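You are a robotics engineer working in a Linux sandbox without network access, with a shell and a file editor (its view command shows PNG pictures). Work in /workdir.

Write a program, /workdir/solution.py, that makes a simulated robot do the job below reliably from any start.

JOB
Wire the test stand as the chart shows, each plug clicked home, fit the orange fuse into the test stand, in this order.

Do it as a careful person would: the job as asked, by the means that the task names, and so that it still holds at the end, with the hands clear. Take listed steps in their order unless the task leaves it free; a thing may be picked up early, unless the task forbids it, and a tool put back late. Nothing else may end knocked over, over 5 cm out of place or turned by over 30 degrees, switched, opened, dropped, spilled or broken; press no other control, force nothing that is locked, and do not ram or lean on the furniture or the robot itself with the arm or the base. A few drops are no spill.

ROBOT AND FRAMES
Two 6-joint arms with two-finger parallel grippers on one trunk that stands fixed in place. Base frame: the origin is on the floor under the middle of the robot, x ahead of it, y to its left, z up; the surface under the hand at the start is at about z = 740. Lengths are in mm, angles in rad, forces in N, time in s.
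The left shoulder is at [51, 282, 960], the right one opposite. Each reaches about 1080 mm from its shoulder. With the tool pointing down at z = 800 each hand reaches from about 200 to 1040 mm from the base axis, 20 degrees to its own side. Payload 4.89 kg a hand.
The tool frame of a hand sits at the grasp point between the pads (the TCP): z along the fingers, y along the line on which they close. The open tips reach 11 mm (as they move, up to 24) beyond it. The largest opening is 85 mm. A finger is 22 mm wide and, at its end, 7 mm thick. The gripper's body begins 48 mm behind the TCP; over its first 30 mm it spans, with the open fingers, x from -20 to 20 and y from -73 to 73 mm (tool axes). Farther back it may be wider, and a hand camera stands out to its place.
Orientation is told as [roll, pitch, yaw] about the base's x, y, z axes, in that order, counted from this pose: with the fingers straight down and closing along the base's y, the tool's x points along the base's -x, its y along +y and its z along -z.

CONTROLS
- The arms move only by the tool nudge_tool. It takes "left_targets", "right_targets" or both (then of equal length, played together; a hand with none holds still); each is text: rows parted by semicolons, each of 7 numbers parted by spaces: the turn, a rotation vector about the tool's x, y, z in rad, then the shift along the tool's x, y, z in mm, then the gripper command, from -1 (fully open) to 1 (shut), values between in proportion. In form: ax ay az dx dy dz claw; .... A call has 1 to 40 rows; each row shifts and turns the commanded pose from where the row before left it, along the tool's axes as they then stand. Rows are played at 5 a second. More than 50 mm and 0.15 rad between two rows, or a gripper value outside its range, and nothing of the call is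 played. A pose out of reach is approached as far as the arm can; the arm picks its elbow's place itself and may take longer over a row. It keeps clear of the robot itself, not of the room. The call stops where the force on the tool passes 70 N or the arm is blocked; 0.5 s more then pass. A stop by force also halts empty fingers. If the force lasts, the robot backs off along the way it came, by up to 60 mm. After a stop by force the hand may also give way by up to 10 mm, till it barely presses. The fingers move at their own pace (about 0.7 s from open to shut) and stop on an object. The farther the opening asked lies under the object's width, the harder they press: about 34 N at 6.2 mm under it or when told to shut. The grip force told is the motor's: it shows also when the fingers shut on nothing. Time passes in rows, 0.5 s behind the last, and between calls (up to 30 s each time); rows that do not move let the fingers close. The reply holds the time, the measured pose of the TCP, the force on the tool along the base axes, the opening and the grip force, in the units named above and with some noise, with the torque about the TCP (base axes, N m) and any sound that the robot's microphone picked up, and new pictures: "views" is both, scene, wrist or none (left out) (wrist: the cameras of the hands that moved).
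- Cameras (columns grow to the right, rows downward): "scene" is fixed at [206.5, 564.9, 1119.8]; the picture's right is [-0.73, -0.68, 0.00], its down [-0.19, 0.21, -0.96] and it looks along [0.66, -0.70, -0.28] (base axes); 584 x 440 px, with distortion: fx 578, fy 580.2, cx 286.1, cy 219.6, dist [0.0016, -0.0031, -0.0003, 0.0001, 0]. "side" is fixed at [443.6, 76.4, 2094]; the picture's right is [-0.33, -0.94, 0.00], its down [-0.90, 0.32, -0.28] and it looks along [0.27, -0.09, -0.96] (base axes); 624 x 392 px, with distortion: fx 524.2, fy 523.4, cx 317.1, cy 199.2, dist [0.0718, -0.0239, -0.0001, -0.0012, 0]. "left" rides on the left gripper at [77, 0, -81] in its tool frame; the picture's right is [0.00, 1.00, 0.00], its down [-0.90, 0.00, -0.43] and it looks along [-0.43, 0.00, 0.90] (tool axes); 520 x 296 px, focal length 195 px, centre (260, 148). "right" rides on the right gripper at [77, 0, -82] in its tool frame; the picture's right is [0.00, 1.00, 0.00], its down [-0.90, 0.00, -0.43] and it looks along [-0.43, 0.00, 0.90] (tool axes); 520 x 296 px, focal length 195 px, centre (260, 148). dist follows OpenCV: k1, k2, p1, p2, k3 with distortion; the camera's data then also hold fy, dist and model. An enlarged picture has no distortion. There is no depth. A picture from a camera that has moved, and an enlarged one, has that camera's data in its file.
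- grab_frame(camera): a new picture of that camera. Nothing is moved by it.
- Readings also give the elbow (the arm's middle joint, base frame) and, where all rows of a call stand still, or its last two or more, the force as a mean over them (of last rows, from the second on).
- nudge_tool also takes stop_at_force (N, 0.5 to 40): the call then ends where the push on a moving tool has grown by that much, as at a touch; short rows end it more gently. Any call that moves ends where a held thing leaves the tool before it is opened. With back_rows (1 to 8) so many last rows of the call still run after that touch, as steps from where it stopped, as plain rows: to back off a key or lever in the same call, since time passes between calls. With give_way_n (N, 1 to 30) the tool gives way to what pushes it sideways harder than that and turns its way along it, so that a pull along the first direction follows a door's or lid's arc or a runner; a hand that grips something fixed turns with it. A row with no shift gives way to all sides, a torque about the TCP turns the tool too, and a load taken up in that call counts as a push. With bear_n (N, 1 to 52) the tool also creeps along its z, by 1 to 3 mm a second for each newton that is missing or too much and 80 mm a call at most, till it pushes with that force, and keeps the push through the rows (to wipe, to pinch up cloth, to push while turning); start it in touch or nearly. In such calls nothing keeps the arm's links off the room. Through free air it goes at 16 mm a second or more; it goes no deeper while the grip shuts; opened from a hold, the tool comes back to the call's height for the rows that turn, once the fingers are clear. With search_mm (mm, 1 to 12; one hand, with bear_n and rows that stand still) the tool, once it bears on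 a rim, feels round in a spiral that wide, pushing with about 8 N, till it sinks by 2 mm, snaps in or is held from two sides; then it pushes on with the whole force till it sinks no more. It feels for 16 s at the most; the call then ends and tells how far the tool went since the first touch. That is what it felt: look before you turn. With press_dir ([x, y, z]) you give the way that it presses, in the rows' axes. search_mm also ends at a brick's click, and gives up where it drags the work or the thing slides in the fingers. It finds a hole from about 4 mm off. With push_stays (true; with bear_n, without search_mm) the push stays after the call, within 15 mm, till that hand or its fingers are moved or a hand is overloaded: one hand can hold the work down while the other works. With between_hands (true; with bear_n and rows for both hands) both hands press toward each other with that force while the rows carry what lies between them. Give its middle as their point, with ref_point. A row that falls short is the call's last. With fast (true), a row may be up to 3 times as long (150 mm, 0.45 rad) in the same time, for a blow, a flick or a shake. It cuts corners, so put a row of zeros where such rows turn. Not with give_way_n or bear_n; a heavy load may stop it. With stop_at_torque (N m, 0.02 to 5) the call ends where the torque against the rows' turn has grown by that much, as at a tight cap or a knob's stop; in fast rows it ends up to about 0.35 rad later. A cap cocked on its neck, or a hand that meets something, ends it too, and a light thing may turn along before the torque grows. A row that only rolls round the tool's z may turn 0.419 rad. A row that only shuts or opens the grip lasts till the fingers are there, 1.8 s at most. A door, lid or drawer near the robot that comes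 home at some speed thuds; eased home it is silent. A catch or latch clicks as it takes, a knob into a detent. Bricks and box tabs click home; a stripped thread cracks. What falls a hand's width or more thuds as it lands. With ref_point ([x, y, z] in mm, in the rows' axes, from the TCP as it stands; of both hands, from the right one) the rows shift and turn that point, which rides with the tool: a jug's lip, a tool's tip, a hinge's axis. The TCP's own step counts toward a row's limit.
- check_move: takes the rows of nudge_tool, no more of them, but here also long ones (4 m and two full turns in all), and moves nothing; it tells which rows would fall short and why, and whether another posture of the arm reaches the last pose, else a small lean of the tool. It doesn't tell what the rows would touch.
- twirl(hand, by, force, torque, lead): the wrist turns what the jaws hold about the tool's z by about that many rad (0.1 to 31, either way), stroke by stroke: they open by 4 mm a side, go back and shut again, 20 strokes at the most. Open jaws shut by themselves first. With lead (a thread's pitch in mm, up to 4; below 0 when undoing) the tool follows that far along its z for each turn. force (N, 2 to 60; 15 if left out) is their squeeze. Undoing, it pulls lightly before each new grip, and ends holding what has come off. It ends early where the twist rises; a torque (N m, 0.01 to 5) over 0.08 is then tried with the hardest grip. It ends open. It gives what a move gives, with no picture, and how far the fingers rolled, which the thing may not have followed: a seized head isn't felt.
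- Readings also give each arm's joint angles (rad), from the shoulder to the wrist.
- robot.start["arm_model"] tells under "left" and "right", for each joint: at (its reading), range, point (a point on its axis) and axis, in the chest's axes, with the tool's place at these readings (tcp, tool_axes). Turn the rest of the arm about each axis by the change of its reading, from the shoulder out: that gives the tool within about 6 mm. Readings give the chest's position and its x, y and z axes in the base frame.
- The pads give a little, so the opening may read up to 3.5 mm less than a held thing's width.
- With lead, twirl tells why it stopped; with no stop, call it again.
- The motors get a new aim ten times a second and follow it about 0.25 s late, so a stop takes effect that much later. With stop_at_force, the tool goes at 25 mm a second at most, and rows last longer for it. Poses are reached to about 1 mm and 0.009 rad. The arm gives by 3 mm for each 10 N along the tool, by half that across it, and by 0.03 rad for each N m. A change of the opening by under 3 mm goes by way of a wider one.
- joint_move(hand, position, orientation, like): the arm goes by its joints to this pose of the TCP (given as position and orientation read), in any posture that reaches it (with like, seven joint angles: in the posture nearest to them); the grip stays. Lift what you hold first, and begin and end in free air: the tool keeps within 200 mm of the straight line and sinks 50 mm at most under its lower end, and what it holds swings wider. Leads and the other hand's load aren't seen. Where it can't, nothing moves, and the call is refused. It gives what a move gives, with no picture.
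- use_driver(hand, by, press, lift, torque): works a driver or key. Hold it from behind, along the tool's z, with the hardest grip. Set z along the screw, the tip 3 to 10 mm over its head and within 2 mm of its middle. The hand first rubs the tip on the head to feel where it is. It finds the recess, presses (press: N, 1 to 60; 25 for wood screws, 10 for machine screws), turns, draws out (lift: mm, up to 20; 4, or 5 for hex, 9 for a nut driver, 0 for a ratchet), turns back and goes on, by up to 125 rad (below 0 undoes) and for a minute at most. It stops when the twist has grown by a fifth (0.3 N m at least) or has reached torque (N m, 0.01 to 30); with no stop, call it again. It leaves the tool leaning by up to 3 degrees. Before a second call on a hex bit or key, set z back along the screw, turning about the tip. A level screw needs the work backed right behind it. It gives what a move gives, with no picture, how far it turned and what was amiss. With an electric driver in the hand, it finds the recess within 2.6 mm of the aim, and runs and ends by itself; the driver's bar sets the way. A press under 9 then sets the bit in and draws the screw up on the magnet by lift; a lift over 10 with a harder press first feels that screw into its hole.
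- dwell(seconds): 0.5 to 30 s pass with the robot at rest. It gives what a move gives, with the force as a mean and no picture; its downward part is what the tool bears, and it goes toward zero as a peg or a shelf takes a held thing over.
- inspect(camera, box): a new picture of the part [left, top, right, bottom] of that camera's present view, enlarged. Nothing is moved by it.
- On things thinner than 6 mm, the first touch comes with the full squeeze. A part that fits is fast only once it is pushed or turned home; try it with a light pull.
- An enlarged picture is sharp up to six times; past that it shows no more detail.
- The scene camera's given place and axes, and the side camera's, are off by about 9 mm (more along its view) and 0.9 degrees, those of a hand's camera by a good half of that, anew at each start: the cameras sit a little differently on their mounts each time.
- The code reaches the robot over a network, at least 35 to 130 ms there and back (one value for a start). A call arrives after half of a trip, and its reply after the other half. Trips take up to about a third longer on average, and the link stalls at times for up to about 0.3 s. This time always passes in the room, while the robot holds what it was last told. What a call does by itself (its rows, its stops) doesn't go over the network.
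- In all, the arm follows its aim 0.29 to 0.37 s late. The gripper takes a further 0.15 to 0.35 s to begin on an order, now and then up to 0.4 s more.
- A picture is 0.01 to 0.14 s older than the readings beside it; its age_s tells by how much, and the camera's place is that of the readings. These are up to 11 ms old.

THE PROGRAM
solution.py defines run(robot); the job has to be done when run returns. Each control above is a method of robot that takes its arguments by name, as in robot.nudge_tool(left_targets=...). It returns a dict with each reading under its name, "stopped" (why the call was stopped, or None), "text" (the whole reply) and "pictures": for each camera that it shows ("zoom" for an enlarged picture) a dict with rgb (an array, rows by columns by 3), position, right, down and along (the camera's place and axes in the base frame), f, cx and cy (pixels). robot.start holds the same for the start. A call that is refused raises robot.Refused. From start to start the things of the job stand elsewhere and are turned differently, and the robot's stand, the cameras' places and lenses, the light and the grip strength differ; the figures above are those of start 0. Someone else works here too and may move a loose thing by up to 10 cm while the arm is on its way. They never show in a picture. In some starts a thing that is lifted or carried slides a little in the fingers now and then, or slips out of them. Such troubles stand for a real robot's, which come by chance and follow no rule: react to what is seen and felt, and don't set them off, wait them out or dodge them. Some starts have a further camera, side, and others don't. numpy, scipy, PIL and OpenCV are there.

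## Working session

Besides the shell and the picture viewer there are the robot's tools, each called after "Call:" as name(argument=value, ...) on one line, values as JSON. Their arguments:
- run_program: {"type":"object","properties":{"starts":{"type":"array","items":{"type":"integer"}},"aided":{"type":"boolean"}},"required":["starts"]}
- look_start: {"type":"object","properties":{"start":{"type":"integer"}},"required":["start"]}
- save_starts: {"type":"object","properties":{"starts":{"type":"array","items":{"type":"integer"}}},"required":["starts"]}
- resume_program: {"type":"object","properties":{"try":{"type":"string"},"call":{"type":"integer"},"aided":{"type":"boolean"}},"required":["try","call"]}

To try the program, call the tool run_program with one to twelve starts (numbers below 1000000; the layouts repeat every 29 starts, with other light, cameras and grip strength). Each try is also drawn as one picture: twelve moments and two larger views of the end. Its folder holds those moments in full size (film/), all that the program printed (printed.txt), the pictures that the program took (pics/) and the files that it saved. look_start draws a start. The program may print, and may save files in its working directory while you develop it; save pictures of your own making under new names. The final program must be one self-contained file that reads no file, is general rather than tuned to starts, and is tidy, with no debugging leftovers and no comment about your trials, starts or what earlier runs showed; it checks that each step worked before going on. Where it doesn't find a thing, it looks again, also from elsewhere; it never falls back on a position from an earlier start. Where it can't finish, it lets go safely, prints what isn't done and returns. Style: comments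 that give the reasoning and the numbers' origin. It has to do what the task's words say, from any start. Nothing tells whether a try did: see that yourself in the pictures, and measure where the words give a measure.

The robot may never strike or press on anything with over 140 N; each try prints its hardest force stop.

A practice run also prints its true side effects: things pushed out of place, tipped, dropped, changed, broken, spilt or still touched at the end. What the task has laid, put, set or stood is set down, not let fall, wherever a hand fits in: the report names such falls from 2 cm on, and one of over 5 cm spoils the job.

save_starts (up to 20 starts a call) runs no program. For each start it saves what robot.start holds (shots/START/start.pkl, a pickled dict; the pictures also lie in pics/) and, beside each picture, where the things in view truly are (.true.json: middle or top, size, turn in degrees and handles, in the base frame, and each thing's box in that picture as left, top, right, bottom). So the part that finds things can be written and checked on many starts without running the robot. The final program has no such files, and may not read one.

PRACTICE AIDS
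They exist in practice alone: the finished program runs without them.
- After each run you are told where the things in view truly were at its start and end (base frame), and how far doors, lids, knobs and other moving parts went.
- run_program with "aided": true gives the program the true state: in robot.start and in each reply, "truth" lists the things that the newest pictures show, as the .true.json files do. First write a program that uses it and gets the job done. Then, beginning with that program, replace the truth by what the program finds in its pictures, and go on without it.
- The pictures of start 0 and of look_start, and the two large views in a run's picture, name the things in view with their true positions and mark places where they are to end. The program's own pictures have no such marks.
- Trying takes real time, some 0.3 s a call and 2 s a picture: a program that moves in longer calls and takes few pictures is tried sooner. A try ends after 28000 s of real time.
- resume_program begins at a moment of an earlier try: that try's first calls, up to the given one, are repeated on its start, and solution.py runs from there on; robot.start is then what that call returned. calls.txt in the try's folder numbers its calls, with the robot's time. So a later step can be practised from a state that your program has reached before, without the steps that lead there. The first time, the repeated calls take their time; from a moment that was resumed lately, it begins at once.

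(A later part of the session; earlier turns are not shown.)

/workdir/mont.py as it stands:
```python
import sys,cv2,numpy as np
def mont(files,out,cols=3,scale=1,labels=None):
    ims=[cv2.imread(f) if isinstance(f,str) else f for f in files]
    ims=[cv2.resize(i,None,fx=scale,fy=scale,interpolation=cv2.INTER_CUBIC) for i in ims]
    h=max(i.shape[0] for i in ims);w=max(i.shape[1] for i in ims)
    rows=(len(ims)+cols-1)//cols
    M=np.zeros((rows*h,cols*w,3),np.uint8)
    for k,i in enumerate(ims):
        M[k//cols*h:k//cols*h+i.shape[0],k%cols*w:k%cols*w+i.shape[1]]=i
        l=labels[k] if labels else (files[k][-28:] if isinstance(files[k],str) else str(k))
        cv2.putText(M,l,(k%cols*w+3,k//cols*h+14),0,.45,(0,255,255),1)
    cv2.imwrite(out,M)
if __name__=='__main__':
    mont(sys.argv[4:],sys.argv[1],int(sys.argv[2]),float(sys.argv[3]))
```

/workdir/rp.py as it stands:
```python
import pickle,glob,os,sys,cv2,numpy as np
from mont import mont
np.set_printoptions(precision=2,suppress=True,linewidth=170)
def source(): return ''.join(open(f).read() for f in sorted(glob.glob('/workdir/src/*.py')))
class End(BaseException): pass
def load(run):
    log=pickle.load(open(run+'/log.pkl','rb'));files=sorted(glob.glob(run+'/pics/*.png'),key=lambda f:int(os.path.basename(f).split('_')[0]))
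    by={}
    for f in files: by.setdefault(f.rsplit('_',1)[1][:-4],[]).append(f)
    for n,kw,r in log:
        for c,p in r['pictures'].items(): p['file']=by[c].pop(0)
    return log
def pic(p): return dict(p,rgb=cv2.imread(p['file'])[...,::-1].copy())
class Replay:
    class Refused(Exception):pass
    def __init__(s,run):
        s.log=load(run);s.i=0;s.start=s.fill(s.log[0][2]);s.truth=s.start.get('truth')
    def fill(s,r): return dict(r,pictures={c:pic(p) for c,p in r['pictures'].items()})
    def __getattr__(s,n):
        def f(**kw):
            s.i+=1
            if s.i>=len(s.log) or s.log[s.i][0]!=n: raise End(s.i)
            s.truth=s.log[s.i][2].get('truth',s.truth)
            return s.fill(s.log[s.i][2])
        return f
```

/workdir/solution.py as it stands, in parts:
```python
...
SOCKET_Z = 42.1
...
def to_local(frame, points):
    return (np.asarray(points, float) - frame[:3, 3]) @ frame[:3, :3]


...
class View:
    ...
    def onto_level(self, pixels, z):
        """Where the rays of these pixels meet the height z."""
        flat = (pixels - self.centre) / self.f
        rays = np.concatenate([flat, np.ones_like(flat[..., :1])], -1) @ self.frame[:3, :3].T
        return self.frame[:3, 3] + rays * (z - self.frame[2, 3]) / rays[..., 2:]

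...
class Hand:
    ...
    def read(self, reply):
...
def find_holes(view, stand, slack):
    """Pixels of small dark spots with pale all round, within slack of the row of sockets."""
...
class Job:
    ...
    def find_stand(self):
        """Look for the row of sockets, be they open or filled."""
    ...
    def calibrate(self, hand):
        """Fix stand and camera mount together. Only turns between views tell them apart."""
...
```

View /workdir/v/m.png

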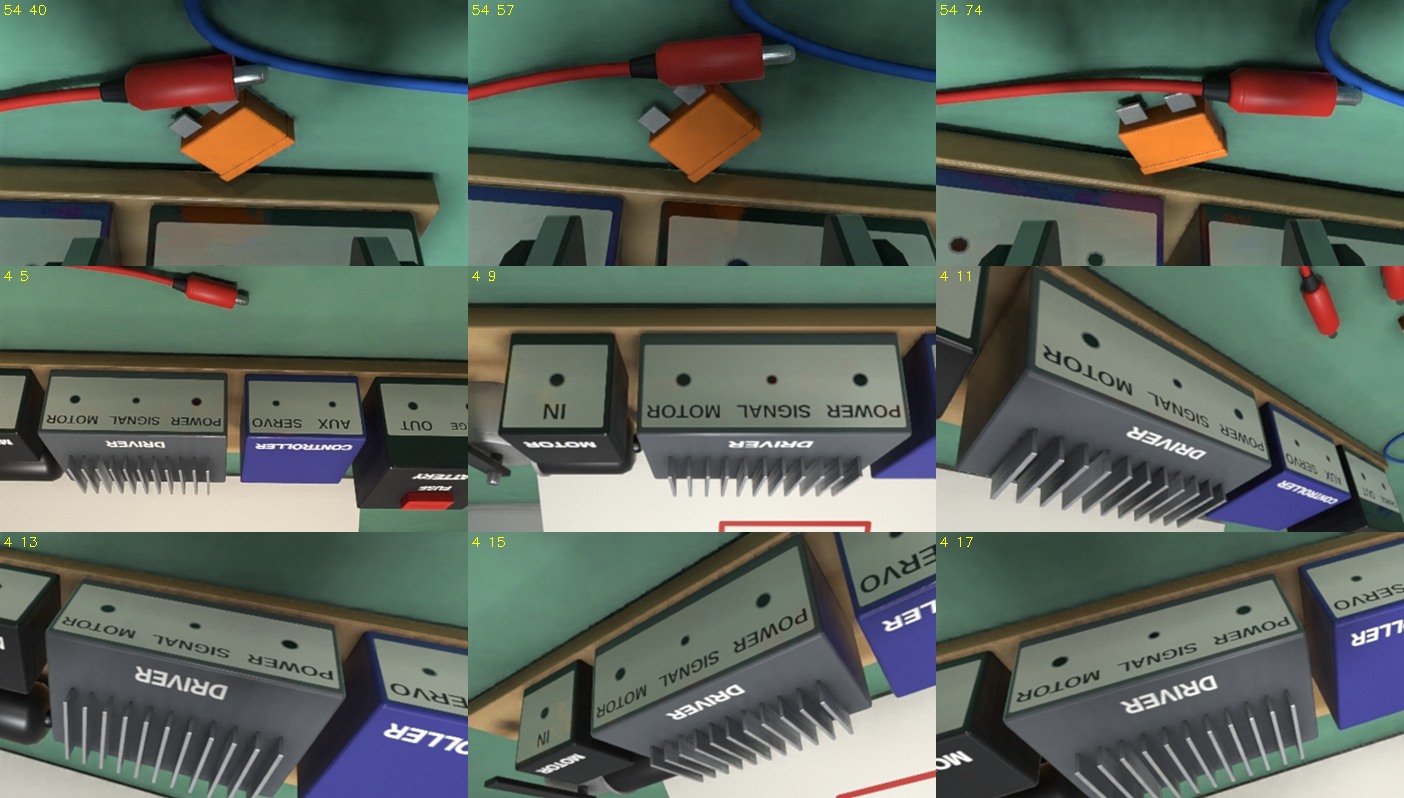

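```bash
cd /workdir && cat > t12.py <<'EOF'
from rp import *
RUN=sys.argv[1]
exec(open('solution.py').read())
def debug(*a):pass
R=Replay(RUN);J=Job(R)
_ph=pair_holes
def pair_holes(view,stand,slack):
    r=_ph(view,stand,slack);px=find_holes(view,stand,40)
    P=to_local(stand,view.onto_level(px,stand[2,3]+SOCKET_Z))[:,:2].round() if len(px) else []
    print(slack,len(r[0]),np.array(P).tolist());return r
J.find_stand();print(J.stand[:3,3],J.yaw)
try:J.calibrate(J.right);print(J.stand[:3,3],J.yaw,J.right.fix[:3,3])
except Setback as e:print(e)
EOF
python3 t12.py runs/014_start4; python3 - <<'EOF'
import glob,re,numpy as np
np.set_printoptions(precision=1,suppress=True,linewidth=150)
num=lambda l:[float(x) for x in re.findall(r'-?\d+\.?\d*',l)]
D={'plug':[],'fuse':[]};R=[]
for f in glob.glob('/workdir/runs/014_*/debug.txt'):
    L=open(f).read().splitlines();seq=[]
    for a,b in zip(L,L[1:]):
        if a.startswith('hold') and b.startswith('hold') and 'None' not in a+b:
            x,y=np.array(num(a)),np.array(num(b));D['fuse' if x[0]>20 else 'plug'].append(np.r_[x[1],y[1],y[2:5]-x[2:5],np.linalg.norm(x[5:]),np.linalg.norm(y[5:])])
    for l in L:
        if l.startswith('ready'): seq.append(np.hypot(*num(l)[1:]))
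        elif seq: R.append(seq);seq=[]
print(np.array(D['fuse']));P=np.array(D['plug']);print(P.mean(0),P.std(0),np.abs(P).max(0),P[:,:2].min(0))
print([len(r) for r in R]);print(np.mean([r[0] for r in R]),np.mean([r[-1] for r in R]),[np.round(r,1).tolist() for r in R if len(r)==4][:6])
EOF
grep -h -B1 -A2 "^searched" runs/014_*/debug.txt | cut -c1-130
```

```text
[851.06 -34.67 740.  ] -2.14695727946663
18 4 [[95.0, -233.0], [-20.0, -143.0], [-20.0, -80.0], [-20.0, -36.0], [-21.0, 7.0]]
18 6 [[-12.0, -87.0], [-12.0, -44.0], [-12.0, 0.0], [-12.0, 58.0], [-12.0, 100.0], [-12.0, 160.0], [-12.0, 204.0]]
18 0 [[-17.0, -79.0], [-18.0, -34.0], [-18.0, 10.0], [-18.0, 69.0]]
18 0 [[-21.0, -142.0], [-21.0, -79.0], [-21.0, -35.0], [-21.0, 9.0]]
18 0 [[-19.0, -85.0], [-19.0, -41.0], [-19.0, 4.0], [-19.0, 62.0]]
too few sockets were seen to calibrate the camera
[[  1.    0.9  -0.    0.1  -0.1   0.3   1. ]
 [  1.    0.9  -0.3   0.3   7.3   0.5   1.5]
 [  0.9   0.9  -0.3   0.3   0.5   1.6   1.5]
 [  0.6   0.9   0.3   2.3 -12.7   1.7   1.3]
 [  0.9   0.9  -0.3   0.4  -0.9   1.5   1.4]
 [  1.    0.9   0.   -0.   -0.2   1.4   1.8]
 [  1.    0.9  -0.1   0.   -1.8   0.4   0.7]]
[ 0.7  0.7  1.3  0.  -0.4  1.1  1.1] [0.1 0.1 1.1 0.2 1.2 0.6 0.6] [0.9 0.9 4.7 0.7 4.4 2.5 2.9] [0.4 0.5]
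[4, 2, 2, 4, 2, 2, 2, 4, 4, 1, 3, 4, 4, 3, 1, 3, 3, 4, 4, 4, 4, 4, 4, 2, 4, 1, 2, 4, 2, 1, 4, 1, 4, 4, 4, 4, 2, 4, 4, 1, 3, 4, 1, 4, 4, 3, 4, 4, 3, 4, 1, 4, 4, 4, 4, 4, 4, 4, 2, 2, 4, 4, 2]
0.8288975547823275 0.4188430899630168 [[1.7, 0.6, 0.5, 0.9], [0.6, 0.4, 0.5, 0.5], [0.4, 1.0, 0.9, 0.3], [0.5, 0.4, 0.5, 0.7], [0.4, 0.4, 0.9, 0.2], [1.1, 0.6, 0.7, 0.3]]
pushed [-8.11  0.06  0.06] [-1.6   0.51 -0.17] False
searched [0.23 0.09 3.05] [-10.2    0.89   3.26] False False
pushed [2.18 0.64 3.09] [-15.6    0.41   1.43] True
gap orange fuse [-0.14 -0.46  0.  ] 1.0 [ 1.2  1.3 -0.2]
```

```bash
cd /workdir && for s in 52 10; do grep -v "^hover\|^options\|^ready\|^down" runs/014_start$s/debug.txt | cut -c1-130 | grep -B9 -A9 "did not snap" | grep -v "^hold\|^grip"; echo; done;  grep -v "^hover\|^options\|^ready\|^hold" runs/014_start10/debug.txt | cut -c1-130 | grep -B3 -A3 "met some"; grep -v "^hover\|^options\|^ready\|^hold\|^down" runs/014_start3/debug.txt | cut -c1-130 | grep -B3 -A7 "caught"; grep -h "^gap" runs/014_*/debug.txt | tr -d '[]' | awk '{printf "%s/%s ",$4,$7}'
```

```text
gap red plug [-0.43 -0.61  0.  ] 0.88 [1.3 0.5 1.3]
gap blue plug [-1.61 -0.26  0.  ] 0.85 [1.5 1.  0.3]
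gap blue plug [-2.48 -0.36  0.  ] 0.88 [-0.9 -0.1  0.3]
gap yellow plug [-2.82 -0.48 -0.  ] 0.83 [-0.8  0.8  0.3]
gap yellow plug [-3.56 -0.31 -0.  ] 0.88 [-1.5 -0.1  0.3]
pushed [-3.52 -0.59  0.07] [-1.01 -0.36 -0.5 ] False
pushed [ 0.57 -0.85  0.4 ] [-16.97  -4.51   2.6 ] False
pushed [ 9.3  -1.35  0.01] [-15.47  -4.66   1.2 ] False
SETBACK the yellow plug did not snap home
track left 2 [ 5.73 -0.99  1.54]
gap red plug [-2.24 -0.1   0.  ] 0.88 [-1.6 -0.1  0.3]
gap red plug [-0.49 -0.69  0.  ] 0.89 [0.7 0.1 1.3]
gap blue plug [-1.14 -0.21  0.  ] 0.86 [1.1 0.9 0.3]
gap blue plug [-2.    0.11  0.  ] 0.88 [-1.8  0.3  0.3]
gap yellow plug [-1.96 -0.33 -0.  ] 0.81 [-1.1 -0.2  0.3]
track right 1 [-2.02 -0.16 -0.13]
examine yellow plug (([-105.1, -139.4,    6.5]), ([-17.8,  -0. ,   0. ])) 0.88 [-0.6  0.6 -0.3]
plan right 6.0 [ 0. 15.  0.] [-6.24  0.   20.64] 26

pushed [ 0.53  0.27 -0.16] [-9.83 -0.06  1.7 ] True
track left 2 [ 0.28  1.81 -0.13]
gap red plug [-3.16 -1.56 -0.  ] 0.7 [-3.7 -0.6 -0.1]
pushed [-2.45 -1.59 -0.05] [-1.45 -0.6  -0.6 ] False
pushed [-2.39 -1.48 -0.17] [ 0.23  0.38 -0.8 ] False
pushed [-1.05 -1.35 -1.31] [ 3.   -0.12 -0.3 ] False
SETBACK the red plug did not snap home
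track left 3 [ 0.5  -0.16  0.03]
gap red plug [-0.51 -0.1   0.  ] 0.89 [-1.   1.5 -0.1]
gap blue plug [-0.38 -1.5   0.  ] 0.88 [-1.4 -0.2 -0.1]
gap blue plug [-0.29 -1.18  0.  ] 0.71 [-0.5 -0.2 -0.1]
gap yellow plug [-0.33 -1.48  0.  ] 0.8 [-1.2 -0.2 -0.1]
gap yellow plug [-0.04 -1.56  0.  ] 0.74 [-0.5 -0.1 -0.1]
track right 2 [ 0.24 -1.35  0.3 ]
examine red plug (([-89.3, -36.7,  11.5]), ([-73.1,  26.4,   0.3])) 0.86 [-0.8 -0.1 -0.3]
plan right -0.7 [ 0. 30.  0.] [-17.06   0.    20.89] 18.5

examine red plug (([-65.2, 144.7,   6.5]), ([101.3,   0. ,   0. ])) 0.91 [-0.5  0.7  0.3]
plan left 5.2 [ 0. 15.  0.] [-6.24  0.   20.64] 22
down [-0.34 -0.15 -3.72] True [ 0.2  0.7 -0.1]
SETBACK the fingers met something beside the red plug
track left 7 [-0.27  0.08 -0.01]
examine red plug (([-64.9, 144.5,   6.5]), ([101.3,   0. ,   0. ])) 0.89 [-0.4  0.6  0.3]
plan left 2.0 [ 0. 20.  0.] [-13.25   0.    20.92] 26
examine blue plug (([-47.4, 324.4,   6.5]), ([108.1,   0. ,   0. ])) 0.9 [-0.8 -0.6  0. ]
aside left 5.0 [ 0. -0.  0.] [ 0.    0.   18.62] 26.0 (([-93.7,  89.1,   6.5]), ([-0.,  0.,  0.]))
grip 12.9 [-0.9 -0.8 -0.3]
SETBACK the blue lead caught on something
examine blue plug (([-85.3, 311.9,   6.5]), ([107.9,   0. ,   0. ])) 0.94 [ 0.1 -1.2  0. ]
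aside left 4.6 [ 0. -0.  0.] [ 0.    0.   18.62] 19.0 (([-145.8,  199.4,    6.5]), ([-0.,  0.,  0.]))
grip 12.9 [0.2 0.  0.4]
lifted [0.   0.24 4.66] [ -0.5  -3.7 -22.6] 75.0
drawn (([-189.2,  316. ,  218.9]), ([ 179.8,   -0.2, -179.9])) [ 0.2  0.4 -0.2] False
track right 5 [-0.43  0.16  0.06]
examine blue plug (([-137.5,  199.8,    7.4]), ([-46. ,   5.6,   0.1])) 0.84 [0.6 0.2 0.8]
-3.16/0.7 -0.51/0.89 -0.38/0.88 -0.29/0.71 -0.33/0.8 -0.04/0.74 -0.35/0.89 -0.32/0.88 -0.39/0.72 -0.36/0.79 -0.08/0.79 -1.01/0.88 -0.13/1.0 1.35/0.88 0.59/0.88 1.41/0.88 1.26/0.81 1.2/0.86 0.95/0.78 -0.54/1.0 -0.26/0.88 1.05/0.88 1.05/0.88 1.25/0.86 1.11/0.84 1.18/0.86 -0.43/1.0 0.26/0.88 0.71/0.75 1.44/0.87 1.13/0.73 0.47/0.86 0.77/0.86 0.02/1.0 -0.31/0.88 -1.77/0.88 -1.12/0.88 -0.93/0.85 -1.39/0.8 -1.31/0.81 -0.14/1.0 -0.24/0.88 -1.94/0.88 -0.82/0.88 -0.76/0.81 -1.12/0.84 -0.72/0.86 -0.66/0.88 1.21/0.88 1.14/0.88 0.95/0.82 1.06/0.83 1.14/0.85 -0.08/0.99 -2.79/0.88 -0.43/0.88 -1.61/0.85 -2.48/0.88 -2.82/0.83 -3.56/0.88 -2.24/0.88 -0.49/0.89 -1.14/0.86 -2./0.88 -1.96/0.81 -2.15/0.88 -0.22/0.88 -0.77/0.86 -2.05/0.88 -2.1/0.81 -2.6/0.85 -0.14/1.0 0.17/0.88 -0.98/0.88 -0.83/0.88 -1.06/0.87 -0.9/0.83 -0.64/0.83 
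```

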